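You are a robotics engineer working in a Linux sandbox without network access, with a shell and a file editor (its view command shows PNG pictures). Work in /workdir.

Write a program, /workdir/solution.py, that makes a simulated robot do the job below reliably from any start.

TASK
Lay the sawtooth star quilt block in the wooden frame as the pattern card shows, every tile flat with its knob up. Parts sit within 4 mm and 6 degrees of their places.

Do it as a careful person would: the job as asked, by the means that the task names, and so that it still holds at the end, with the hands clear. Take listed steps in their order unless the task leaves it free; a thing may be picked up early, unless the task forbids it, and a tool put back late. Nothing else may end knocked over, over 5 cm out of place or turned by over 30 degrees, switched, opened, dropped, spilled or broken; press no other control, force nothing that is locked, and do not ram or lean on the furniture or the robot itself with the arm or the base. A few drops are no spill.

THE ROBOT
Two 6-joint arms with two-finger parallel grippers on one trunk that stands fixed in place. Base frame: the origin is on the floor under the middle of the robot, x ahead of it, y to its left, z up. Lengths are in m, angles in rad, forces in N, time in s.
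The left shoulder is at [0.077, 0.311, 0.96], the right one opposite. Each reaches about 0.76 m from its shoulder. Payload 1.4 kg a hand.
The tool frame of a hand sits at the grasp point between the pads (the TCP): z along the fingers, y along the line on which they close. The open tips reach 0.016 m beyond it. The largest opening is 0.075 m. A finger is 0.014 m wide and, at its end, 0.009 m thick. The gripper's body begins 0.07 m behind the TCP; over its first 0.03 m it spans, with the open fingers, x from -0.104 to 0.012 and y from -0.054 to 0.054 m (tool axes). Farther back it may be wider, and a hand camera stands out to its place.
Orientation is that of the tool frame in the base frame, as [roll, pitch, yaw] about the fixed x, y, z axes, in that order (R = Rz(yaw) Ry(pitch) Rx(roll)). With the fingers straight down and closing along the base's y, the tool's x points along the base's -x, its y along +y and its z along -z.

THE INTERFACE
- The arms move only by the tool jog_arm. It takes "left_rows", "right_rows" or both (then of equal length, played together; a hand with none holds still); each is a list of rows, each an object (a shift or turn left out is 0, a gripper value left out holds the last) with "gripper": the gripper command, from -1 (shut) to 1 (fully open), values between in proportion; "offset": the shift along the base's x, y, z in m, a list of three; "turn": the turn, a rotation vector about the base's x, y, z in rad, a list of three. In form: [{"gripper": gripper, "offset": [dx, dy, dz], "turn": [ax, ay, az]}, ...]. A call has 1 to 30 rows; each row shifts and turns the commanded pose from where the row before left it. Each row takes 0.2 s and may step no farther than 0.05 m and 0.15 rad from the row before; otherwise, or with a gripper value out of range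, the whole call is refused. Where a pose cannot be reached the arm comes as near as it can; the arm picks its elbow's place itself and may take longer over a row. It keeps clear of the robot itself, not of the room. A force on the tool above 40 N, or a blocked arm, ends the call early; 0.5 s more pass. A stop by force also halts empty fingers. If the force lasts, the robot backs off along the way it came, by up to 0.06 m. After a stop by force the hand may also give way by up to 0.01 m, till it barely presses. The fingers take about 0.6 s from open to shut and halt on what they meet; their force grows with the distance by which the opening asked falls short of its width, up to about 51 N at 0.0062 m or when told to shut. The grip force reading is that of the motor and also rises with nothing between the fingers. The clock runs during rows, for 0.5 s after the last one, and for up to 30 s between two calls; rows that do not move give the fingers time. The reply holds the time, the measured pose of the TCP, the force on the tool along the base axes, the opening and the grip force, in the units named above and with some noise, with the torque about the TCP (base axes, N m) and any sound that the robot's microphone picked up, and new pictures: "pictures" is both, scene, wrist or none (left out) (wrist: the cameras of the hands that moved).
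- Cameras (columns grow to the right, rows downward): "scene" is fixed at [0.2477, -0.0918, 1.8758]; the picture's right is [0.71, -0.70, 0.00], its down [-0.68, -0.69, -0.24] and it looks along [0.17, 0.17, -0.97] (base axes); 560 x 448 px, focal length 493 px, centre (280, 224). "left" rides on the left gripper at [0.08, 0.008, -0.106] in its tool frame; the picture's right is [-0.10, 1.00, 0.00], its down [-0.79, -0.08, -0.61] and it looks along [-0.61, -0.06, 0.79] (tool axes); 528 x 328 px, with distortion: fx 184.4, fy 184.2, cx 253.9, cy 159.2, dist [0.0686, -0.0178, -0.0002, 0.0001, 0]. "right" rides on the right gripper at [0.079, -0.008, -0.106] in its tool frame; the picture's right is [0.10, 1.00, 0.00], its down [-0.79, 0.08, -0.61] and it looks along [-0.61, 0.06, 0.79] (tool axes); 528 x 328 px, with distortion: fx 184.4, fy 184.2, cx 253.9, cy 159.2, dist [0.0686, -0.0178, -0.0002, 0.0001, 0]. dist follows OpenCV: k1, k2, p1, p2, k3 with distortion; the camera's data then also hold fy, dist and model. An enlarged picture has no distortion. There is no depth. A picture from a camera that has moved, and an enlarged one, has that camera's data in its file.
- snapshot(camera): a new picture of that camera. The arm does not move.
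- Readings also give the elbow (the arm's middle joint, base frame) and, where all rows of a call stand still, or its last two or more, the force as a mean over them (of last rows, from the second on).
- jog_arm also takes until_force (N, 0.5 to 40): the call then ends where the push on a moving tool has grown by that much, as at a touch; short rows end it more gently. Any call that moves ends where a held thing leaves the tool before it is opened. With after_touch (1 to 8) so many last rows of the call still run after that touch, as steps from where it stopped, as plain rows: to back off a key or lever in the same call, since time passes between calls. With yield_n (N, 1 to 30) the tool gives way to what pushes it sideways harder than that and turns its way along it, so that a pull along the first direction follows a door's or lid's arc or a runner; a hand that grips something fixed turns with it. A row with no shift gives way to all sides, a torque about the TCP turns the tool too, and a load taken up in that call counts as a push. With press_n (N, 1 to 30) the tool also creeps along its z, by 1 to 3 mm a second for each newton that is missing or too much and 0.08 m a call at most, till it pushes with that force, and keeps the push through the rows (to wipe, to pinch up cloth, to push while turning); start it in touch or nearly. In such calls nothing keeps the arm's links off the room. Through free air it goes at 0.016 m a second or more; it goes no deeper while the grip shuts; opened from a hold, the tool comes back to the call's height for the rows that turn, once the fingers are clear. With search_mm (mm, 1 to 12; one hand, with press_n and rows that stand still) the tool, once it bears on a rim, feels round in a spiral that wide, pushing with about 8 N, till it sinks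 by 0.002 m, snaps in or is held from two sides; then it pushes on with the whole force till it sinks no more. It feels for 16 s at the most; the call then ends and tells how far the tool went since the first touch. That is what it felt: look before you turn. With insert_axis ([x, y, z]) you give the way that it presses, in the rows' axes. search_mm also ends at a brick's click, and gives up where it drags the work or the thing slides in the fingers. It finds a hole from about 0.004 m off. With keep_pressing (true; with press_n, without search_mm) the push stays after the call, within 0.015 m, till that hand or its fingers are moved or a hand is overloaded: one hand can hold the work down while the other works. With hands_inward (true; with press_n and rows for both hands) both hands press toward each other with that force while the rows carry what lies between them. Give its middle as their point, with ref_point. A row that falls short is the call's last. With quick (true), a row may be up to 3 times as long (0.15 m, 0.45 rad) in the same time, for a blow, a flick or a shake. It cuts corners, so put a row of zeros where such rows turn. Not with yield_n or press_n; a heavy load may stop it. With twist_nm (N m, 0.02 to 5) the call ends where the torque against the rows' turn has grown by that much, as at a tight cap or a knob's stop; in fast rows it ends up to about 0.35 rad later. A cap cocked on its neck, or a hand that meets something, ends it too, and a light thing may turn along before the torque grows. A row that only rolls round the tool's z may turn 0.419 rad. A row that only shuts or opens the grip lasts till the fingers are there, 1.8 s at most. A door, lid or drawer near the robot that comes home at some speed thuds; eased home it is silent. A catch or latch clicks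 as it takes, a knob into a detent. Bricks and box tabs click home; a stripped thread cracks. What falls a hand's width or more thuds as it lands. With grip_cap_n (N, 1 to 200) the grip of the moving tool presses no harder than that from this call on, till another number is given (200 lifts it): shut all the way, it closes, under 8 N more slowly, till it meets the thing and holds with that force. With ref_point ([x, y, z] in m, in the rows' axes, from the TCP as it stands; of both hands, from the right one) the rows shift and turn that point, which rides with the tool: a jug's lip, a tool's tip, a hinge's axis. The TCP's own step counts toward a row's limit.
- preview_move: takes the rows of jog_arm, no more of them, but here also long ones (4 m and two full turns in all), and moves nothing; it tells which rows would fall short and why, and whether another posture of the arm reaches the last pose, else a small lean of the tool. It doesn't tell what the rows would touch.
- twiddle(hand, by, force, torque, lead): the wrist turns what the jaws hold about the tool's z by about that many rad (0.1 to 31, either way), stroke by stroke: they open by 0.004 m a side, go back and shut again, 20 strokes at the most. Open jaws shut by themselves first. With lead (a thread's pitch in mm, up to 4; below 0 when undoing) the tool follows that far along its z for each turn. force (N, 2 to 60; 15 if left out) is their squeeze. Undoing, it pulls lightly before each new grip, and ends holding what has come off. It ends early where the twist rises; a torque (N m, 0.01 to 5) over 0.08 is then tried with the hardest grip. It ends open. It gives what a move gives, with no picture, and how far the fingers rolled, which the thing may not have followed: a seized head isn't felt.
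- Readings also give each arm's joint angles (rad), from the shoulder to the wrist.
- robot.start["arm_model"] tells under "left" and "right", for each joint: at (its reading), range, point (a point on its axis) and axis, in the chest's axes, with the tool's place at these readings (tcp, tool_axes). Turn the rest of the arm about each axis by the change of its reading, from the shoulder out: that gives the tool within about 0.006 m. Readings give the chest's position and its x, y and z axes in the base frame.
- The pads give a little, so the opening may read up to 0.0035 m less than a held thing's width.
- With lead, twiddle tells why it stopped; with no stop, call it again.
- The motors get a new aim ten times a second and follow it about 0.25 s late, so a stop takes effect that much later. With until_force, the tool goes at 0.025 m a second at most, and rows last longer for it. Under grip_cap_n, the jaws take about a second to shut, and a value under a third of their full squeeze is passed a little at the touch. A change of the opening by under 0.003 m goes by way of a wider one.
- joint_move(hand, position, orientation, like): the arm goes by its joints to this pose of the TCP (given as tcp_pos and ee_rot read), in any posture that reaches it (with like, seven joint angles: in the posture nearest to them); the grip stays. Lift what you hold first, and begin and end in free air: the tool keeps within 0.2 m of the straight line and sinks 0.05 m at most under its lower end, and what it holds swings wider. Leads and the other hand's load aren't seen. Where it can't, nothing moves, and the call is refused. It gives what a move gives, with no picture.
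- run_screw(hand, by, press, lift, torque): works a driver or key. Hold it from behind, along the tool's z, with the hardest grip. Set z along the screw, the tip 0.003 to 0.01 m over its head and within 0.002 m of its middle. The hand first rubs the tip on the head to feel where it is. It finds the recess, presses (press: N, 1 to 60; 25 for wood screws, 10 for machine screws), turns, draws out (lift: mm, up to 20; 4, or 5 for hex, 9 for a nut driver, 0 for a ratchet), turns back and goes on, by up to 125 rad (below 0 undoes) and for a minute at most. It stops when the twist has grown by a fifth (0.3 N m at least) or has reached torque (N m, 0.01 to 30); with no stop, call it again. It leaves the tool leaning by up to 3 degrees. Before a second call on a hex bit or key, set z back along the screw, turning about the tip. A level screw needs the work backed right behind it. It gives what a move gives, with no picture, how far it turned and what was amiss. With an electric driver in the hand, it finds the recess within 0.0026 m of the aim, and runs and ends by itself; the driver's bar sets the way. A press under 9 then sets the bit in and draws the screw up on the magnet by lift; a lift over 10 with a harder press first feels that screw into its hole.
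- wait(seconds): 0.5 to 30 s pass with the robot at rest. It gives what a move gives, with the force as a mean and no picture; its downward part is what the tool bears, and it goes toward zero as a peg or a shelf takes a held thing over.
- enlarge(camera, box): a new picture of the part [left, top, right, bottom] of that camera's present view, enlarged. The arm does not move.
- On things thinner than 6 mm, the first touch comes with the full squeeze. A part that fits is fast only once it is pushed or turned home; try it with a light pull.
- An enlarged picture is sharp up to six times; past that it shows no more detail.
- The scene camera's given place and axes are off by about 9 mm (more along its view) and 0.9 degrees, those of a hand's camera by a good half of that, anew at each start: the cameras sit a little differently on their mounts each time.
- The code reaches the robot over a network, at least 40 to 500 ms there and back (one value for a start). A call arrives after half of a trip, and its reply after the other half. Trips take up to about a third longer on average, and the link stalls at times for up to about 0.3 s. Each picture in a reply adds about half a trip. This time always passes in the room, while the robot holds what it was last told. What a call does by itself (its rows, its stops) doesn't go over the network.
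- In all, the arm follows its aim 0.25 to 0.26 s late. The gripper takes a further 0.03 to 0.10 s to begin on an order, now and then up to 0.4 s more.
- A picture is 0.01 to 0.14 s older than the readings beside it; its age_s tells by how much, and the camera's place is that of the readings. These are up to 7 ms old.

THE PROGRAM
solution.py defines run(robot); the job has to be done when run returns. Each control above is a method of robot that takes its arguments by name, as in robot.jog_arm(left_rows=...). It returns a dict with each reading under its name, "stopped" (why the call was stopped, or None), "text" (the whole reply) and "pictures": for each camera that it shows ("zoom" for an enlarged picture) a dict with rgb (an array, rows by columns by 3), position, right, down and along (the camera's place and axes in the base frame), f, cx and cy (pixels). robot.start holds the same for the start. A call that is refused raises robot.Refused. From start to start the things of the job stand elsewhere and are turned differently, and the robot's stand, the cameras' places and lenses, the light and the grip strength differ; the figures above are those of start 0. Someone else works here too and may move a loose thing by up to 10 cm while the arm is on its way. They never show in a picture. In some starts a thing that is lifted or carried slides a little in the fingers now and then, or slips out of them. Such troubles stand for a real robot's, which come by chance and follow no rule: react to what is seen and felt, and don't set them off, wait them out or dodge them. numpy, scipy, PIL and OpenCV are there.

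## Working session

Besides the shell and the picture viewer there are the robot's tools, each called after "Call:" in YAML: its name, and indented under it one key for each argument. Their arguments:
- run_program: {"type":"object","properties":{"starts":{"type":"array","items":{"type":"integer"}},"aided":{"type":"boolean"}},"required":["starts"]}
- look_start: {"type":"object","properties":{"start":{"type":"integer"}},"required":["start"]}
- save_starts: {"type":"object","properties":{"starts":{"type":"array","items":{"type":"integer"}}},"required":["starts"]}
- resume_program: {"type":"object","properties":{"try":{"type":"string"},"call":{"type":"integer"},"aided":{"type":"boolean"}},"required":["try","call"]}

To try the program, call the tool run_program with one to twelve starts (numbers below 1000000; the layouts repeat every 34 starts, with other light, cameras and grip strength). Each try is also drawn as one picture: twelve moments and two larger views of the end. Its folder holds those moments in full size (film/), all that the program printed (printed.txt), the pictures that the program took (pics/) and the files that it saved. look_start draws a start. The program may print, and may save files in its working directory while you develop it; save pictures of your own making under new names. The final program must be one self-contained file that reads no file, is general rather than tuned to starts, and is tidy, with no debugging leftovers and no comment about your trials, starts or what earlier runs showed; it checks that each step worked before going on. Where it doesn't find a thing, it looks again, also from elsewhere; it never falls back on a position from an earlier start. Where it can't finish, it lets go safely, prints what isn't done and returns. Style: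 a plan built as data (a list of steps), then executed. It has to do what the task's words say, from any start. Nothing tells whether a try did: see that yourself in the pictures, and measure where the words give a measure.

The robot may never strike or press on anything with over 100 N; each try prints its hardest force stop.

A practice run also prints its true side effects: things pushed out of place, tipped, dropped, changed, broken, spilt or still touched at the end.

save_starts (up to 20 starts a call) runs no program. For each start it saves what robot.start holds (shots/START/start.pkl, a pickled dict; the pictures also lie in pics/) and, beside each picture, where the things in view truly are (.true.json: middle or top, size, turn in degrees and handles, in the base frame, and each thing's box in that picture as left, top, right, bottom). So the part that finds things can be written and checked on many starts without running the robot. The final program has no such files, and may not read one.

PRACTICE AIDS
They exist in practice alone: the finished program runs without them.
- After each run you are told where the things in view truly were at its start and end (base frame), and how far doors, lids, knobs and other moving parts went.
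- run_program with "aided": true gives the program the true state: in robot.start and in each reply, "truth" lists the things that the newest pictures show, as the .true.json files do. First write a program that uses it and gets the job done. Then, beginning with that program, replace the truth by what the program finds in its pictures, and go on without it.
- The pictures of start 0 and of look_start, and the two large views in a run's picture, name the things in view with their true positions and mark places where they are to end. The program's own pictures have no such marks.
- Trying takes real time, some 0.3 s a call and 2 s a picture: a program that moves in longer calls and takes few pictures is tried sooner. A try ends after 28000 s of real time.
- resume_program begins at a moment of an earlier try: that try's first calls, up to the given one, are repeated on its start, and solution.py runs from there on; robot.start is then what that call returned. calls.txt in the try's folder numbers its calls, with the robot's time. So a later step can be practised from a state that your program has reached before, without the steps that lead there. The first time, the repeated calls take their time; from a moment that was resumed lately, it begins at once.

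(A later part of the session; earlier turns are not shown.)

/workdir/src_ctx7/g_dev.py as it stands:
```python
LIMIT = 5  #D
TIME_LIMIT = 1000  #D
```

```bash
cd /workdir && sed -n 340,670p src/f_job.py; cat src/g_dev.py
```

```text
        arm.slide(raised(arm.hand, PICK_HOVER))
        arm.check_grip()
        return exact

    def back_off(self, arm):
        """Open the fingers and lift them off the knob."""
        arm.set_width(OPENING)
        arm.tile = arm.grip = None
        arm.slide(raised(arm.hand, PICK_HOVER + 0.005))

    def set_down(self, arm, pose):
        """Put the held tile on the plate or on a free spot."""
        tile = arm.tile
        self.go(arm, raised(pose, 0.025) @ inv(arm.grip))
        arm.check_grip()
        if self.on_plate(pose):
            seat = inv(self.frame) @ pose
            pose = self.sight_over_frame(arm)[1] @ seat
        arm.slide(raised(pose, 0.003) @ inv(arm.grip))
        tolerances = np.array([0.1, 0.1, 0.2, 0.008, 0.008, 0.002])
        arm.trim(arm.grip, raised(pose, 0.0015), np.diag(1 / tolerances), 2, free=False)
        arm.check_grip()
        held = arm.hand @ arm.grip
        dbg("set down", 1000 * difference(held, pose))  #D
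        tile.pose = flat_pose((*held[:2, 3], pose[2, 3]), yaw_of(held))
        self.tiles.append(tile)
        self.back_off(arm)
        self.sight_tile(arm, tile, 0.008)

    def let_go(self, slot=None):
        """Put down a tile that is still held after a trouble; one that has left the fingers is searched for."""
        for arm in self.arms:
            if arm.tile and arm.gripping:
                arm.tile.pose = arm.hand @ arm.grip
                self.set_down(arm, self.routes(arm.tile, slot).destination(arm, False)[0])
            elif arm.tile:
                place = (arm.hand @ arm.grip)[:3, 3]
                self.back_off(arm)
                self.search_near(place)

    def sweep(self, tile):
        """Push a tile that no hand can well grasp sideways and inward by its knob. Tells whether an arm could."""
        room = self.room(tile)
        better = room.sweep_side(self.arms, tile.pose)
        costs = room.sweeps(self.arms, tile.pose)
        arm, side = min(costs, key=lambda way: costs[way] + 4 * (way[1] != better))
        dbg("sweep", tile.colour, 1000 * tile.pose[:3, 3], better, side, arm.side, costs[arm, side])  #D
        if not np.isfinite(costs[arm, side]):
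            return False
        start = self.approach(arm, tile, lambda pose: sweep_starts(arm, pose, side),
                              lambda hands: self.room(tile).sweep_cost(arm, hands), 0.0, (0.005, 0.003, 0.0025))
        before = tile.pose[:3, 3]  #D
        for point in STROKE[0], STROKE[-1]:
            arm.slide(swept(start, *point))
        dbg("stroke off", 1000 * difference(arm.hand, swept(start, *STROKE[-1])))  #D
        tile.pose = nudged(tile.pose, difference(arm.hand, swept(start, *STROKE[0])) * [0, 0, 0, 0.9, 0.9, 0])
        arm.slide(raised(arm.hand, PICK_HOVER))
        self.sight_tile(arm, tile, 0.015)
        dbg("SWEPT r", 1000 * norm((before - ROOTS[arm.side])[:2]), 1000 * norm((tile.pose[:3, 3] - ROOTS[arm.side])[:2]), 1000 * (tile.pose[:3, 3] - before))  #D
        return True

    # ------------------------------------------------------------ laying a tile in the frame

    def gaps(self, kind, pose):
        """The gaps that a tile at this pose in the frame leaves to what is about it."""
        outline = underside(kind, pose)[:, :2]
        others = [underside(slot.kind, slot.laid)[:, :2] for slot in self.laid() if apart(slot.laid, pose) < 0.075]
        to_rim = FRAME_INNER - (outline @ ring(4)[:, :2].T).max(0)
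        return np.r_[to_rim, [gap(outline, other) for other in [square_outline(PLATE_HALF), *others]]]

    def roomiest(self, kind, pose):
        """The pose near this one that leaves the widest gaps."""
        def tightness(shift):
            gaps = self.gaps(kind, make_pose(shift=(*shift / 1000, 0)) @ pose)
            return np.log(np.exp(-gaps / 0.0005).sum()) + 0.15 * shift @ shift

        shift = minimize(tightness, np.zeros(2), method="Powell", options={"xtol": 0.02, "ftol": 0.001}).x
        return make_pose(shift=(*shift / 1000, 0)) @ pose

    def line_up(self, arm, entry, dodge):
        """Bring the held tile to where the shoulder's arc leads it through entry, a pose in the frame's axes.

        Gives its height over entry."""
        kind = arm.tile.kind
        for _ in range(9):
            view, frame = self.sight_over_frame(arm)
            arm.check_grip(view)
            frame = frame @ make_pose(shift=dodge)
            goal, held = frame @ entry, arm.hand @ arm.grip
            arc = arm.jacobian(arm.grip)[:, SHOULDER]
            arc /= arc[5]
            height = held[2, 3] - goal[2, 3]
            arriving = nudged(held, -arc * height)
            off, ready = difference(goal, arriving), nudged(goal, arc * LINE_UP_HEIGHT)
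            room = self.gaps(kind, inv(frame) @ arriving).min()
            lowest = underside(kind, inv(frame) @ held)[:, 2].min() - FRAME_TOP
            dbg("insert", "h", 1000 * height, 1000 * lowest, "off", 1000 * off, "room", 1000 * room)  #D
            if (height < 0.008 and norm(off[:2]) < 0.035 and norm(off[3:5]) < 0.0015
                    and room > self.gaps(kind, entry).min() - 0.00055):
                return height
            if lowest < 0.0015:
                arm.heave(LINE_UP_HEIGHT - lowest)
            elif norm(off[3:5]) > 0.02 or norm(off[:3]) > 0.15:
                self.go(arm, raised(ready, 0.02) @ inv(arm.grip))
            elif height > 0.016 or norm(off[:3]) > 0.06:
                arm.slide(raised(ready, 0.003) @ inv(arm.grip))
                continue
            along_arc = np.eye(3) - np.outer(arc[3:] - UP, UP)
            weights = block_diag(np.diag([1 / 0.022, 1 / 0.022, 1 / 0.011]), along_arc / [[0.0004], [0.0004], [0.002]])
            arm.trim(arm.grip, ready, weights)
        raise Trouble(f"the {arm.tile.colour} tile cannot be lined up")

    def sink(self, arm, height):
        """Lower the held tile, which is this high over the rim, into the frame. Gives the frame's pose once it is in."""
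        for depth in (0.005, 0.008):
            arm.heave(-height - depth)
            frame = self.sight_over_frame(arm)[1]
            arm.check_grip()
            heights = underside(arm.tile.kind, inv(frame) @ arm.hand @ arm.grip)[:, 2] - FRAME_TOP
            dbg("sunk", 1000 * heights)  #D
            if heights.max() < -0.0012:
                return frame
            height = heights.mean()
        arm.heave(LINE_UP_HEIGHT - height)
        return None

    def insert(self, arm, slot, goal):
        """Lay the held tile in its slot; goal is its pose there, in the frame's axes."""
        entry = raised(self.roomiest(slot.kind, goal), FRAME_TOP - FLOOR_TOP)
        dbg("entry", 1000 * difference(entry, goal)[3:5], 1000 * self.gaps(slot.kind, entry).min())  #D
        self.go(arm, self.frame @ raised(entry, 0.024) @ inv(arm.grip))
        for dodge in DODGES:
            frame = self.sink(arm, self.line_up(arm, entry, dodge))
            if frame is not None:
                break
            self.doubt(slot)
        else:
            self.spoiled.append((arm, arm.hand))
            raise Trouble(f"the {slot.colour} tile does not go in")
        snug = make_pose(shift=slot.snug + UP * 0.003) @ (goal if slot.snug.any() else self.roomiest(slot.kind, goal))
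        tolerances = np.array([0.05, 0.05, 0.03, 0.0008, 0.0008, 0.002])
        arm.trim(arm.grip, frame @ snug, np.diag(1 / tolerances), 2, free=False)
        dbg("release", 1000 * difference(inv(frame) @ arm.hand @ arm.grip, goal))  #D
        slot.laid = make_pose(shift=slot.snug / 2) @ goal
        self.doubted.insert(0, slot)
        self.back_off(arm)
        if self.lies_right(slot, *self.sight_over_frame(arm)):
            self.doubted.remove(slot)

    # ------------------------------------------------------------ checking laid tiles

    def doubt(self, slot):
        """Note that the tiles about a slot have to be looked at again."""
        self.doubted += [other for other in self.laid()
                         if apart(other.pose, slot.pose) < 0.07 and other not in self.doubted]

    def lies_right(self, slot, view, frame):
        """Whether a picture shows a slot's tile flat in its place; if so, its pose is noted."""
        hidden = view.covering(self.knobs(frame, slot))
        fit = fit_tile(view, slot.colour, frame @ slot.laid, 0.004, slack_of(0.1, 0.1, 0.004, 0.004), hidden, True)
        pose = inv(frame) @ fit.pose
        dbg("judge", slot.colour, fit.support, fit.samples, 1000 * slot.error(pose))  #D
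        if fit.support < 0.45 or fit.samples < 40 or tilt_of(pose) > 0.08 or pose[2, 3] > FLOOR_TOP + 0.0045:
            return False
        flat = flat_pose((*pose[:2, 3], FLOOR_TOP), yaw_of(pose))
        fit = fit_flat(view, slot.colour, frame @ flat, 0.002, hidden, True)
        error = slot.error(inv(frame) @ fit.pose)
        dbg("laid", fit.support, 1000 * error[2:5])  #D
        if fit.support < 0.4 or abs(error[2]) > 0.08 or norm(error[3:5]) > 0.0034:
            return False
        slot.laid = inv(frame) @ fit.pose
        return True

    def inspect(self):
        """Look at the doubted tiles, if need be from several sides; one that lies wrong counts as loose again."""
        sights = []
        while self.doubted:
            slot = self.doubted[0]
            right = any(self.lies_right(slot, *sight) for sight in sights[-2:])
            for standoff, swing in ((0.07, 0), (0.055, 0.8), (0.055, -0.8)):
                arm = not right and self.look_over(apply(self.frame, slot.pose[:3, 3]), standoff, swing=swing)
                if arm:
                    sights.append(self.sight_over_frame(arm))
                    right = self.lies_right(slot, *sights[-1])
            self.doubted.remove(slot)
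            if not right:
                self.tiles.append(Tile(slot.colour, self.frame @ slot.laid))
                slot.laid = None
                self.doubt(slot)
                raise Trouble(f"a {slot.colour} tile does not lie right")

    # ------------------------------------------------------------ the steps of the plan

    def next_tiles(self, colour):
        """The tiles to choose from for a slot of this colour; what lies loose in the frame goes first."""
        inside = sorted((tile for tile in self.tiles if self.in_frame(tile.pose)),
                        key=lambda tile: (tile.colour == colour and self.on_plate(tile.pose), -tile.pose[2, 3]))
        if not inside and not any(tile.colour == colour for tile in self.tiles):
            self.survey(TILE_LOOKOUTS + MORE_LOOKOUTS)
        tiles = inside[:1] or [tile for tile in self.tiles if tile.colour == colour]
        if not tiles:
            raise Trouble(f"no {colour} tile was found")
        return tiles

    def best_arm(self, tile, routes):
        """The least cost of a tile's whole way, and the arm that then takes it first."""
        return min(((self.way_cost(arm, tile, routes, tile.pose @ GRASPS).min() + 0.3 * (arm is not self.working), arm)
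                    for arm in self.arms), key=lambda option: option[0])

    def move(self, tile, slot):
        """Take a tile one stage on: within reach, out of the way, onto the plate, or from there into the slot.

        Tells whether a hand could get at it."""
        remote = not self.in_frame(tile.pose) and self.room(tile).grasp_cost(self.arms, tile.pose) > HARDEST_GRASP
        if remote and self.sweep(tile):
            return True
        routes = self.routes(tile, slot)
        cost, arm = self.best_arm(tile, routes)
        dbg("choose", slot and slot.colour, slot and slot.pose[:2, 3] * 1000, cost, arm.side, tile.colour, tile.pose[:3, 3] * 1000)  #D
        if not np.isfinite(cost):
            return False
        pose, direct = routes.destination(arm, self.pick(arm, tile, routes))
        pose = self.frame @ inv(routes.room.frame) @ pose if direct or self.on_plate(pose) else pose
        dbg("destination", direct, pose[:3, 3] * 1000, arm.joints_for(pose @ inv(arm.grip)))  #D
        if direct:
            self.insert(arm, slot, inv(self.frame) @ pose)
        else:
            self.set_down(arm, pose)
        return True

    def in_the_way(self, tile):
        """The loose tiles that hinder a hand at this one, the worst first."""
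        def cost(*poses):
            room = Room(self.frame, self.card, poses, [])
            return min(room.grasp_cost(self.arms, tile.pose), *room.sweeps(self.arms, tile.pose).values())

        free, costs = cost(), {other: cost(other.pose) for other in self.tiles if other is not tile}
        return sorted((other for other in costs if costs[other] > free + 0.1), key=costs.get, reverse=True)

    def advance(self, tiles, slot=None):
        """Move the handiest of these tiles; failing that, look at each anew and move what lies in its way.

        Tells whether a hand could get at any."""
        if len(tiles) > 1:
            routes = self.routes(tiles[0], slot)
            tiles = sorted(tiles, key=lambda tile: self.best_arm(tile, routes)[0])
        if any(self.move(tile, slot) for tile in tiles):
            return True
        for tile in tiles:
            arm = self.look_over(tile.pose[:3, 3], 0.08)
            if arm:
                self.sight_tile(arm, tile, 0.015)
            if any(self.move(other, slot) for other in [tile, *self.in_the_way(tile)]):
                return True
        return False

    def gather(self):
        """Bring in the tiles that lie far out, before knobs in the frame stand in the hand's way."""
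        for _ in range(MOVES_TO_GATHER):
            with starting_afresh():
                self.let_go()
                full = Room(self.frame, self.card, [self.frame @ slot.pose for slot in self.slots], [])
                remote = [tile for tile in self.tiles if full.grasp_cost(self.arms, tile.pose) > HARDEST_GRASP - 1]
                if not self.advance(remote):
                    return

    def lay(self, last):
        """Work till all slots up to this one are filled."""
        while True:
            slots = [slot for slot in self.slots[:self.slots.index(last) + 1]
                     if (slot.laid is None or slot in self.doubted) and slot.moves < MOVES_PER_SLOT]
            if not slots:
                return
            if self.link.readings["time_s"] > TIME_LIMIT: return  #D
            slots[0].moves += 1
            with starting_afresh():
                self.let_go(slots[0])
                empty = [slot for slot in slots + self.slots if slot.laid is None]
                if not empty or self.doubted and not any(self.sunk(tile.pose) for tile in self.tiles):
                    self.inspect()
                elif not self.advance(self.next_tiles(empty[0].colour), empty[0]):
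                    slots[0].moves += MOVES_PER_SLOT // 2
                    raise Trouble(f"no hand can get at a tile for a {empty[0].colour} place")

    def check_block(self):
        """Look over all laid tiles once more, and mend what is wrong."""
        self.doubted = self.laid()
        self.lay(self.slots[:LIMIT][-1])


def carry_out(step, *arguments):
    """Do a step of the plan, in up to three attempts. Tells whether it worked."""
    for _ in range(3):
        try:
            step(*arguments)
            return True
        except Trouble as trouble:
            print(f"Trouble: {trouble}.")
            dbg("TROUBLE", trouble)  #D
        finally:  #D
            save()  #D
    return False


def run(robot):
    job = Job(robot)
    parking = [(job.park, arm) for arm in job.arms]
    plan = [*parking,
            *((job.calibrate, arm) for arm in job.arms),
            (job.read_card,),
            (job.survey,),
            (job.gather,),
            *((job.lay, slot) for slot in job.slots[:LIMIT]),
            (job.check_block,)]
    for step in plan:
        if not carry_out(*step):
            break
    for step in [(job.let_go,), *parking]:
        carry_out(*step)
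    unsure = [f"{slot.colour or ''} {slot.kind}".strip() for slot in job.slots
              if slot.laid is None or slot in job.doubted]
    print(f"Not laid: {', '.join(unsure)}." if unsure else "The block is laid.")
LIMIT = 16  #D
TIME_LIMIT = 2600  #D
```

```bash
cd /workdir && cat src/c_vision.py; cat debug.py seg.py t20.py
```

```text
# ---------------------------------------------------------------- pictures

def colour_measure(rgb, name):
    """How much each pixel is of a tile colour (0 to 1), or how white, or pale: white and not brown."""
    if name == "white":
        return rgb.min(-1) / 100
    if name == "pale":
        return rgb.min(-1) / 100 - np.clip(rgb @ [16, -32, 16] / (rgb.sum(-1) + 30), 0, 0.7)
    r, g, b = np.moveaxis(rgb / (rgb.max(-1, keepdims=True) + 12), -1, 0)
    if name == "blue":
        excess = (np.minimum(b - r, 2 * (b - g)) - 0.22) / 0.24
    elif name == "green":
        excess = (np.minimum(g - r, g - b) - 0.14) / 0.16
    elif name == "red":
        excess = (r - g - abs(g - b) - 0.35) / 0.24
    else:
        excess = (g - b - np.maximum(r - g, 2 * (g - r)) - 0.29) / 0.24
    return np.clip(excess + 0.5, 0, 1)


class View:
    """An undistorted picture, its camera's pose and the parts of it that are hidden."""

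    def __init__(self, picture, camera, hand=None):
        self.rgb = cv2.GaussianBlur(picture["rgb"].astype(np.float32), (0, 0), 0.7)
        self.f = picture["f"]
        self.centre = np.array([picture["cx"], picture["cy"]]) - 0.5
        self.camera, self.hand = camera, hand
        self.hidden = np.zeros(self.rgb.shape[:2], np.uint8)
        self.measures = {}

    def measure(self, name):
        if name not in self.measures:
            self.measures[name] = colour_measure(self.rgb, name).astype(np.float32)
        return self.measures[name]

    def local(self, points):
        return (np.asarray(points) - self.camera[:3, 3]) @ self.camera[:3, :3]

    def project(self, points):
        local = self.local(points)
        return local[..., :2] / np.maximum(local[..., 2:], 0.01) * self.f + self.centre

    def on_level(self, pixel, height):
        """Where a pixel's ray meets the level plane at this height."""
        ray = self.camera[:3, :3] @ np.r_[(pixel - self.centre) / self.f, 1]
        return self.camera[:3, 3] + ray * (height - self.camera[2, 3]) / min(ray[2], -1e-3)

    def sample(self, image, pixels, outside=0):
        return cv2.remap(image, pixels.astype(np.float32), None, cv2.INTER_LINEAR,
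                         borderValue=[outside] * 3)

    def sees(self, pixels):
        """Which pixels of a two-dimensional array are in the picture and not hidden."""
        return self.sample(self.hidden, pixels, 255) == 0

    def covering(self, bodies):
        """The hidden parts together with these convex bodies."""
        hidden = self.hidden.copy()
        for body in bodies:
            fill(hidden, self.project(body), 255, 2)
        return hidden


def fill(image, pixels, value, margin=0):
    """Paint the convex hull of the pixels."""
    hull = cv2.convexHull(np.round(np.clip(pixels, -9000, 9000) * 16).astype(np.int32))
    cv2.fillConvexPoly(image, hull, value, shift=4)
    if margin:
        cv2.polylines(image, [hull], True, value, 2 * margin, shift=4)


def across_edges(view, pose, edges):
    """The pixels of an edge model's samples and their outward normals in the picture."""
    pixels = view.project(apply(pose, edges[:, :3]))
    tangents = view.project(apply(pose, edges[:, :3] + 1e-3 * edges[:, 3:6])) - pixels
    outward = view.project(apply(pose, edges[:, :3] + 1e-3 * edges[:, 6:9])) - pixels
    normals = tangents[:, ::-1] * [1, -1] / (norm(tangents, axis=1)[:, None] + 1e-12)
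    return pixels, normals * np.where((normals * outward).sum(1) < 0, -1, 1)[:, None]


def find_edges(view, pose, edges, reach, colour, hidden, fine):
    """Search across each sample of an edge model for the kind of edge that its mark names.

    A fine search ends on the steepest step of the picture itself, which no threshold shifts.
    Gives the visible samples, their normals, the pixels found and which were found."""
    pixels, normals = across_edges(view, pose, edges)
    offsets = np.arange(-reach - 1.5, reach + 1.6, 0.5)
    lines = pixels[:, None] + normals[:, None] * offsets[:, None]
    clear = view.sample(hidden, lines, 255) == 0
    visible = clear[:, len(offsets) // 2]
    rgb, measure = view.sample(view.rgb, lines), view.sample(view.measure(colour), lines)
    steps = norm(rgb[:, :-4] - rgb[:, 4:], axis=2) / 60
    darker, fall = (rgb[:, :-4].max(2) - rgb[:, 4:].max(2)) / 60, measure[:, :-4] - measure[:, 4:]
    rows, marks = np.arange(len(edges)), edges[:, 9].astype(int)
    signs = np.stack([steps, steps, darker, fall, fall])[marks, rows] * (clear[:, :-4] & clear[:, 4:])
    sharp = steps if fine else signs
    before, peak, after = sharp[:, :-2], sharp[:, 1:-1], sharp[:, 2:]
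    offsets, signs = offsets[3:-3], signs[:, 1:-1]
    peaks = (peak >= before) & (peak > after) & (signs > np.maximum(0.3 * signs.max(1, keepdims=True), 0.12))
    scores = peaks * np.where(marks[:, None] == FACE_ENDS, reach + 1 - offsets, signs * (1 - 0.4 * (offsets / reach) ** 2))
    best = scores.argmax(1)
    shifts = 0.25 * (before - after) / np.minimum(before - 2 * peak + after, -1e-6)
    found = scores[rows, best] > 0
    targets = pixels + normals * (found * (offsets[best] + shifts[rows, best]))[:, None]
    return edges[visible, :3], normals[visible], targets[visible], found[visible]


@dataclass
class Fit:
    pose: np.ndarray
    support: float          # the share of the visible edge samples that the picture bears out
    samples: int
    information: np.ndarray


def fit_model(view, pose, edges_from, colour, reach, slack, hidden=None):
    """Fit an edge model's pose, coarse to fine. slack: how far it may be off, by axis."""
    hidden = view.hidden if hidden is None else hidden
    guess, stiffness = pose, np.diag(1 / np.square(slack))
    stages = [(reach * share, False) for share in (1, 0.7, 0.5, 0.3, 0.15) if reach * share > 3.5]
    for reach, fine in stages + [(3.5, False), (3.5, True), (2.5, True), (1.5, True), (1.5, True)]:
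        reach = round(reach * 2) / 2
        edges = edges_from(apply(inv(pose), view.camera[:3, 3]))
        edges = edges[edges[:, 9] <= COLOUR_ENDS if fine else edges[:, 9] >= COLOUR_ENDS]
        points, normals, targets, found = find_edges(view, pose, edges, reach, colour, hidden, fine)
        if found.sum() < 12:
            return Fit(pose, 0.0, 0, stiffness)
        scale = reach / 4
        for _ in range(4):
            world = apply(pose, points)
            local = view.local(world)
            errors = ((view.project(world) - targets) * normals).sum(1)
            slopes = np.c_[normals, -(normals * local[:, :2]).sum(1) / local[:, 2]]
            slopes = slopes * view.f / local[:, 2:] @ view.camera[:3, :3].T
            jacobian = np.c_[np.cross(world - pose[:3, 3], slopes), slopes]
            weights = found / (scale ** 2 + errors ** 2) / 4
            information = jacobian.T * weights @ jacobian
            pull = jacobian.T @ (weights * errors) + stiffness @ difference(pose, guess)
            pose = nudged(pose, -np.linalg.solve(information + stiffness, pull))
    return Fit(pose, float(np.mean(found & (abs(errors) < 0.8))), len(points), information)


def slack_of(tilt, yaw, level, height):
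    return np.array([tilt, tilt, yaw, level, level, height])


def fit_from_afar(view, guess, edges_from, colour, error, slack, hidden):
    """Fit a model from a guess that is off by about error, trying several starts."""
    reach = error * view.f / norm(view.local(guess[:3, 3]))
    edges = edges_from(apply(inv(guess), view.camera[:3, 3]))
    edges = edges[edges[:, 9] >= COLOUR_ENDS]
    pixels, outward = across_edges(view, guess, edges)
    spread = np.linspace(-reach, reach, 25)
    shifts = np.stack(np.meshgrid(spread, spread), -1).reshape(-1, 1, 2)
    soft = cv2.GaussianBlur(view.measure(colour), (0, 0), max(reach / 14, 1))
    falls = view.sample(soft, pixels + shifts - 3 * outward) - view.sample(soft, pixels + shifts + 3 * outward)
    scores = (falls * (view.sample(hidden, pixels + shifts, 255) == 0)).sum(1)
    shift = view.camera[:3, :2] @ shifts[scores.argmax(), 0] * view.local(guess[:3, 3])[2] / view.f
    shifted = nudged(guess, np.r_[0, 0, 0, shift])
    fits = [fit_model(view, start, edges_from, colour, max(reach * share, 4), slack, hidden)
            for start, share in ((shifted, 0.2), (shifted, 0.5), (guess, 0.3))]
    return max(fits, key=lambda fit: fit.support * fit.samples)


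def fit_frame(view, guess, error, bodies=()):
    """The frame's pose; the bodies hide parts of it."""
    slack = slack_of(3 * error, 0.1, 2 * error, 2 * error)
    return fit_from_afar(view, guess, frame_edges, "pale", error, slack, view.covering(bodies))


def spot_frame(view, height):
    """A rough pose of the frame, by the best match of its sunflower plate seen from above."""
    cell = 0.002
    template = np.zeros((240, 240), np.float32)
    fill(template, ring(4)[:, :2] @ [[1, 1], [-1, 1]] * PLATE_HALF / cell * 4 + 119.5, 1.0)
    cv2.circle(template, (120, 120), int(0.033 / cell * 4), 0.0, -1)
    xs, ys = np.arange(0.1, 0.9, cell), np.arange(-0.6, 0.6, cell)
    grid = np.stack([*np.meshgrid(xs, ys), np.full((len(ys), len(xs)), height + FRAME_TOP)], -1)
    pixels = view.project(grid)
    above = np.where(view.sees(pixels), view.sample(view.measure("white"), pixels), 0.9)
    best = (-np.inf, None)
    for yaw in np.arange(-45, 45, 7.5):
        turned = cv2.warpAffine(template, cv2.getRotationMatrix2D((119.5, 119.5), -yaw, 1), (240, 240))
        turned = cv2.resize(turned, (60, 60), interpolation=cv2.INTER_AREA)
        scores = cv2.matchTemplate(above.astype(np.float32), turned, cv2.TM_CCOEFF_NORMED)
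        _, score, _, (i, j) = cv2.minMaxLoc(scores)
        if score > best[0]:
            best = (score, flat_pose((xs[i] + 29.5 * cell, ys[j] + 29.5 * cell, height), np.radians(yaw)))
    return best[1]


def tile_mask(view, body, pose, shape, origin=0, zoom=1):
    """A tile's picture: 1 on its body, -1 on its knob, 0 elsewhere."""
    mask = np.zeros(shape, np.float32)
    for part, value in ((body, 1), (knob_body(), -1)):
        fill(mask, (view.project(apply(pose, part)) - origin) * zoom, value)
    return mask


def fit_tile(view, colour, guess, error, slack, hidden=None, sunk=False):
    """A tile's pose. Its support also counts the colour on its top and the lack of it on its knob."""
    kind = KIND_OF[colour]
    reach = error * view.f / norm(view.local(guess[:3, 3]))
    fit = fit_model(view, guess, lambda eye: tile_edges(kind, eye, sunk), colour, reach, slack, hidden)
    if fit.samples:
        mask = tile_mask(view, tile_body(kind)[-len(OUTLINES[kind]):], fit.pose, view.hidden.shape)
        mask[(view.hidden if hidden is None else hidden) > 0] = 0
        coloured = view.measure(colour) > 0.5
        fit.support *= coloured[mask > 0].sum() / max((mask > 0).sum(), 1)
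        fit.support *= 1 - coloured[mask < 0].sum() / max((mask < 0).sum(), 1)
    return fit


def fit_flat(view, colour, guess, error, hidden=None, sunk=False):
    """The pose of a tile that lies in the same plane as the guess.

    A tile's own size tells its distance poorly, so the fit is slid along the line of sight into that plane."""
    fit = fit_tile(view, colour, guess, error, slack_of(1e-4, 0.1, 0.005, 0.005), hidden, sunk)
    top = apply(inv(guess) @ fit.pose, UP * TILE_THICK)
    sight = top - apply(inv(guess), view.camera[:3, 3])
    fit.pose[:3, 3] += guess[:3, :3] @ sight * (TILE_THICK - top[2]) / sight[2]
    return fit


def spot_tile(view, colour, place, within, sunk):
    """The best fit of a tile of this colour that lies, in any pose, near place."""
    kind = KIND_OF[colour]
    depth, middle = view.local(place)[2], view.project(place)
    zoom = depth / view.f / 0.0016
    half, extra = 36, int(within / 0.0016)
    size = 2 * (half + extra) + 1
    pixels = (np.stack(np.meshgrid(*[np.arange(size)] * 2), -1) - half - extra) / zoom + middle
    patch = (2 * view.sample(view.measure(colour), pixels) - 1) * view.sees(pixels)
    guesses = []
    for tilt in [np.zeros(3), *(ring(6) * 0.42)]:
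        for yaw in np.arange(0, np.pi / 2 if kind == "square" else 2 * np.pi, np.pi / 12):
            pose = nudged(flat_pose(place, yaw), np.r_[tilt, 0, 0, 0])
            if apply(inv(pose), view.camera[:3, 3])[2] < 2 * KNOB_TOP:
                continue
            mask = tile_mask(view, tile_body(kind), pose, (2 * half + 1,) * 2, middle - half / zoom, zoom)
            mask -= 0.5 * (cv2.dilate(abs(mask), np.ones((5, 5))) - abs(mask))
            _, score, _, corner = cv2.minMaxLoc(cv2.matchTemplate(patch, mask, cv2.TM_CCORR))
            shift = view.camera[:3, :2] @ (np.array(corner) - extra) * 0.0016
            guesses.append((score / norm(mask) * (0.95 if tilt.any() else 1),
                            nudged(pose, np.r_[0, 0, 0, shift])))
    guesses.sort(key=lambda guess: -guess[0])
    fits = [fit_tile(view, colour, pose, 0.006, slack_of(0.4, 0.5, 0.03, 0.025), sunk=sunk)
            for _, pose in guesses[:10]]
    return max(fits, key=lambda fit: fit.support, default=Fit(flat_pose(place), 0.0, 0, None))


def colour_patches(view, colour, height, hidden):
    """Where patches of a colour and of about a tile's size lie, taken to be at this height."""
    mask = ((view.measure(colour) > 0.5) & (hidden == 0)).astype(np.uint8)
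    mask = cv2.morphologyEx(mask, cv2.MORPH_OPEN, np.ones((2, 2), np.uint8))
    _, _, stats, middles = cv2.connectedComponentsWithStats(mask)
    places = []
    for pixels, middle in zip(stats[1:, cv2.CC_STAT_AREA], middles[1:]):
        place = view.on_level(middle, height)
        if 0.00016 < pixels * (view.local(place)[2] / view.f) ** 2 < 0.008:
            places.append(place)
    return places


def many_coloured(view):
    """The outlines of the patches in which at least three of the tiles' colours meet."""
    masks = np.array([view.measure(colour) > 0.5 for colour in KIND_OF])
    joined = cv2.morphologyEx(masks.any(0).astype(np.uint8), cv2.MORPH_CLOSE, np.ones((5, 5), np.uint8))
    outlines = []
    for contour in cv2.findContours(joined, cv2.RETR_EXTERNAL, cv2.CHAIN_APPROX_NONE)[0]:
        inside = cv2.drawContours(np.zeros_like(joined), [contour], 0, 1, -1) > 0
        if inside.sum() > 250 and (masks[:, inside].mean(1) > 0.05).sum() >= 3:
            outlines.append(cv2.convexHull(contour)[:, 0].astype(np.float32))
    return sorted(outlines, key=cv2.contourArea, reverse=True)


def read_block(view, outline, slots):
    """The card's pose (x up, z out of its face) and the colour it shows in each slot, or None."""
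    corners = cv2.approxPolyDP(outline, 0.03 * cv2.arcLength(outline, True), True)[:, 0]
    if len(corners) != 4:
        return None
    corners = corners[::-1] if cv2.contourArea(corners, True) > 0 else corners
    block = np.c_[square_outline(CARD_BLOCK / 2), np.zeros(4)]
    lens = np.array([[view.f, 0, view.centre[0]], [0, view.f, view.centre[1]], [0, 0, 1]])
    _, turn, shift = cv2.solvePnP(block, corners.astype(float), lens, None, flags=cv2.SOLVEPNP_SQPNP)
    card = view.camera @ make_pose(turn, shift[:, 0])
    card = max((card @ flat_pose((0, 0, 0), quarter * np.pi / 2) for quarter in range(4)), key=lambda pose: pose[2, 0])
    colours = []
    for slot in slots:
        spots = (slot.pose[:3, 3] + ring(12) * 0.0095) * [1, 1, 0] * CARD_BLOCK / (2 * FRAME_INNER)
        pixels = view.project(apply(card, spots))[None]
        shares = {colour: view.sample(view.measure(colour), pixels).mean()
                  for colour in KIND_OF if KIND_OF[colour] == slot.kind}
        colours.append(max(shares, key=shares.get))
        if shares[colours[-1]] < 0.5:
            return None
    return (card, colours) if all(colours.count(colour) == 4 for colour in KIND_OF) else None


import numpy as np,pickle,cv2
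LOG={}; TEXT=[]; CLOCK=[lambda:0]
def fmt(a):
    if isinstance(a,np.ndarray): return np.array2string(a,precision=2,suppress_small=True,max_line_width=300)
    if isinstance(a,(float,np.floating)): return f'{a:.3f}'
    return str(a)
def dbg(*a):
    line=f"{CLOCK[0]():6.1f} v{len(LOG.get('views',[]))-1} "+' '.join(map(fmt,a))
    with open('dbg.txt','a') as f: f.write(line+'\n')
def record(kind,**k):
    if 'picture' in k:
        p=dict(k['picture']); p['png']=cv2.imencode('.jpg',p.pop('rgb'),[cv2.IMWRITE_JPEG_QUALITY,98,cv2.IMWRITE_JPEG_SAMPLING_FACTOR,cv2.IMWRITE_JPEG_SAMPLING_FACTOR_444])[1]; k['picture']=p
    LOG.setdefault(kind,[]).append(k)
def save(): pickle.dump(LOG,open('log.pkl','wb'))
import sys,re
run,t0,t1=sys.argv[1],float(sys.argv[2]),float(sys.argv[3]); skip=sys.argv[4] if len(sys.argv)>4 else '^$'
for l in open(f'/workdir/runs/{run}/dbg.txt'):
    w=l.split()
    try: t=float(w[0])
    except: continue
    if t0<=t<=t1 and not re.search(skip,w[2]):
        l=re.sub(r' sd .*','',l); l=re.sub(r'-?\d+\.\d+',lambda m:f'{float(m.group()):.2f}' if abs(float(m.group()))<2 else f'{float(m.group()):.1f}',l)
        print(re.sub(r'\s+',' ',l).replace('[ ','[').replace(' ]',']').strip())
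from L import *
import sys
ims=[];logs={}
for a in sys.argv[3:]:
    run,i=a.split(':'); run=run if '_' in run else '009_start'+run
    if run not in logs: logs[run]=load(run)
    ims.append(cv2.resize(img(logs[run]['views'][int(i)],a),None,fx=float(sys.argv[2]),fy=float(sys.argv[2]),interpolation=cv2.INTER_CUBIC))
mont(ims,'v/a.png',int(sys.argv[1]),1)
```

```bash
cd /workdir && cat t48.py truth.py; OMP_NUM_THREADS=1 python3 t48.py | head -70; cat plan_sim.py | head -80
```

```text
from quilt import *
from truth import things
for i in range(34):
    T=things(i); F=[t for t in T if 'frame' in t['name']][0]
    o=[]
    for t in T:
        if 'tile' in t['name']:
            r=min(norm((np.array(t['centre'])-R)[:2]) for R in ROOTS.values())
            if r>0.66: o.append('%s %.0f (%.0f %.0f %.0f)'%(t['name'][:2],r*1000,*(np.array(t['centre'])*1000)))
    if o: print(i,F['centre'][:2],' | '.join(o))
import json,pickle,numpy as np
def things(i):
    th={}
    for c in ['scene','left','right']:
        for t in json.load(open(f'/workdir/shots/{i}/pics/000_{c}.true.json'))['things']:
            th[(t['name'],tuple(t['centre']))]=t
    return list(th.values())
def start(i): return pickle.load(open(f'/workdir/shots/{i}/start.pkl','rb'))
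1 [0.47, -0.14] la 675 (683 -39 755)
4 [0.42, -0.04] sm 670 (669 -20 752)
9 [0.47, 0.01] la 674 (730 374 752)
13 [0.52, -0.09] la 719 (720 -14 756) | la 706 (766 -283 752) | sm 700 (742 141 752)
14 [0.418, -0.091] sm 666 (657 -4 755)
18 [0.47, -0.04] la 694 (693 -15 752) | sm 680 (740 310 752)
21 [0.47, -0.04] la 677 (678 23 754)
23 [0.52, -0.09] sq 665 (695 -101 760) | sm 693 (747 -211 752) | sm 708 (754 162 752)
24 [0.47, -0.14] sm 688 (711 77 752)
25 [0.47, -0.04] la 674 (729 218 752)
26 [0.52, -0.09] sq 715 (774 -264 752) | la 719 (735 51 752) | sm 714 (751 -120 752) | sm 690 (739 -425 752)
29 [0.47, -0.04] la 714 (771 239 752) | sm 664 (670 -38 758)
30 [0.47, -0.09] sm 663 (688 88 752)
31 [0.52, -0.19] sq 698 (757 -333 752) | sm 701 (750 -421 752) | sm 703 (754 -186 752)
# offline planning check on the true layouts: ideal picks and placements
import quilt as Q, sys, time
from quilt import *
from truth import things,start
Q.dbg=lambda *a:None; Q.print=lambda *a:None
class Rb:
    def __init__(s,i): s.start=start(i)
rng=np.random.default_rng(0)
class Sim(Job):
    def survey(self,l=None): raise Trouble('survey')
    def pick(self,arm,tile,routes):
        hands,costs=self.grasps(arm,tile,routes)
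        if not np.isfinite(costs.min()): raise Trouble('cannot get at %s %s'%(tile.colour,tile.pose[:3,3].round(3)))
        hand=hands.reshape(-1,4,4)[costs.argmin()]
        c=self.room(tile).cost(arm,hand[None])[0]
        self.log.append('%s%s%.0f/%.1f'%('P' if self.on_plate(tile.pose) else 'T',arm.side[0],np.degrees(np.pi-tilt_of(hand)),c)); self.worst=max(self.worst,c)
        self.tiles.remove(tile); arm.tile=tile; arm.grip=squeezed(inv(nudged(hand,rng.normal(size=6)*[.015,.015,.03,.001,.001,.001]))@tile.pose); self.working=arm
        return self.on_plate(tile.pose)
    def set_down(self,arm,pose):
        c=self.room().cost(arm,(pose@inv(arm.grip))[None])[0]
        self.log[-1]+='>%s%.1f'%('P' if self.on_plate(pose) else 'T',c); self.worst=max(self.worst,c)
        arm.tile.pose=nudged(pose,rng.normal(size=6)*[0,0,.03,.002,.002,0]); self.tiles.append(arm.tile); arm.tile=arm.grip=None
    def insert(self,arm,slot,goal):
        c=self.room().slot_cost(arm,(self.frame@goal@inv(arm.grip))[None])[0]
        self.log[-1]+='>S%.1f |'%c; self.worstslot=max(self.worstslot,c)
        slot.laid=make_pose(shift=slot.snug/2)@goal; arm.tile=arm.grip=None
    def sweep(self,tile):
        room=self.room(tile); better=room.sweep_side(self.arms,tile.pose)
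        cost,arm,side=min(((room.sweeps(a,tile.pose,sd)[1].min()+4*(sd!=better),a,sd) for a in self.arms for sd in (1,-1)),key=lambda o:o[0])
        hands,costs=room.sweeps(arm,tile.pose,side)
        if not np.isfinite(costs.min()): self.log.append('NO(%.0f %.0f)'%(*tile.pose[:2,3]*1000,)); return False
        h=hands.reshape(-1,4,4)[costs.argmin()]
        was=tile.pose[:3,3].copy()
        tile.pose=nudged(tile.pose,0.55*difference(swept(h,1),h)*[0,0,0,1,1,0])
        lim=self.mat[0]+.18+.022
        if abs(tile.pose[1,3]-self.mat[1])<.35 and was[0]>=lim-1e-6: tile.pose[0,3]=max(tile.pose[0,3],lim)
        self.log.append('W%s%+d%s %.0f/%.1f (%.0f %.0f)'%(arm.side[0],side,'' if side==better else '!',np.degrees(np.pi-tilt_of(h)),costs.min(),*was[:2]*1000))
        return True
def sim(i):
    job=Sim(Rb(i)); job.log=[]; job.worst=job.worstslot=0; T=things(i); F=[t for t in T if 'frame' in t['name']][0]
    job.calibration.state[48:52]=(*F['centre'][:2],0.748,(np.radians(F['yaw'])+np.pi/4)%(np.pi/2)-np.pi/4)
    for s,c in zip(job.slots,['green']*4+['red']*4+['yellow']*4+['blue']*4): s.colour=c
    for t in T:
        if 'tile' in t['name']:
            c={'sq':'green','sm':'red','la':'blue'}[t['name'][:2]]
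            if c=='red' and job.missing('red')<=job.missing('yellow'): c='yellow'
            job.tiles.append(Tile(c,flat_pose((*t['centre'][:2],t['centre'][2]-0.012),np.radians(t['yaw'])))); job.ground.append(t['centre'][:2])
    for c in KIND_OF:
        while job.missing(c)>0:
            sp=job.free_spots(KIND_OF[c]); job.tiles.append(Tile(c,flat_pose(sp[rng.integers(1,len(sp))][0],rng.uniform(0,6))))
    t0=time.time(); job.mat=F['centre']
    job.gather(); job.log.append('G%d'%sum(l[0]!='N' for l in job.log))
    for s in job.slots: job.lay(s)
    print(i,F['centre'][:2],'moves',sum(s.moves for s in job.slots),'left',sum(s.laid is None for s in job.slots),'worst %.1f slot %.1f'%(job.worst,job.worstslot),'%.0fs'%(time.time()-t0)," ".join(list(dict.fromkeys(l for l in job.log if l[0] in "WNG"))[:20]),flush=True)
    return job
if __name__=='__main__':
    for i in map(int,sys.argv[1:]):
        job=sim(i)
        if len(sys.argv)==2: print(" ".join(job.log)[:1500])
```

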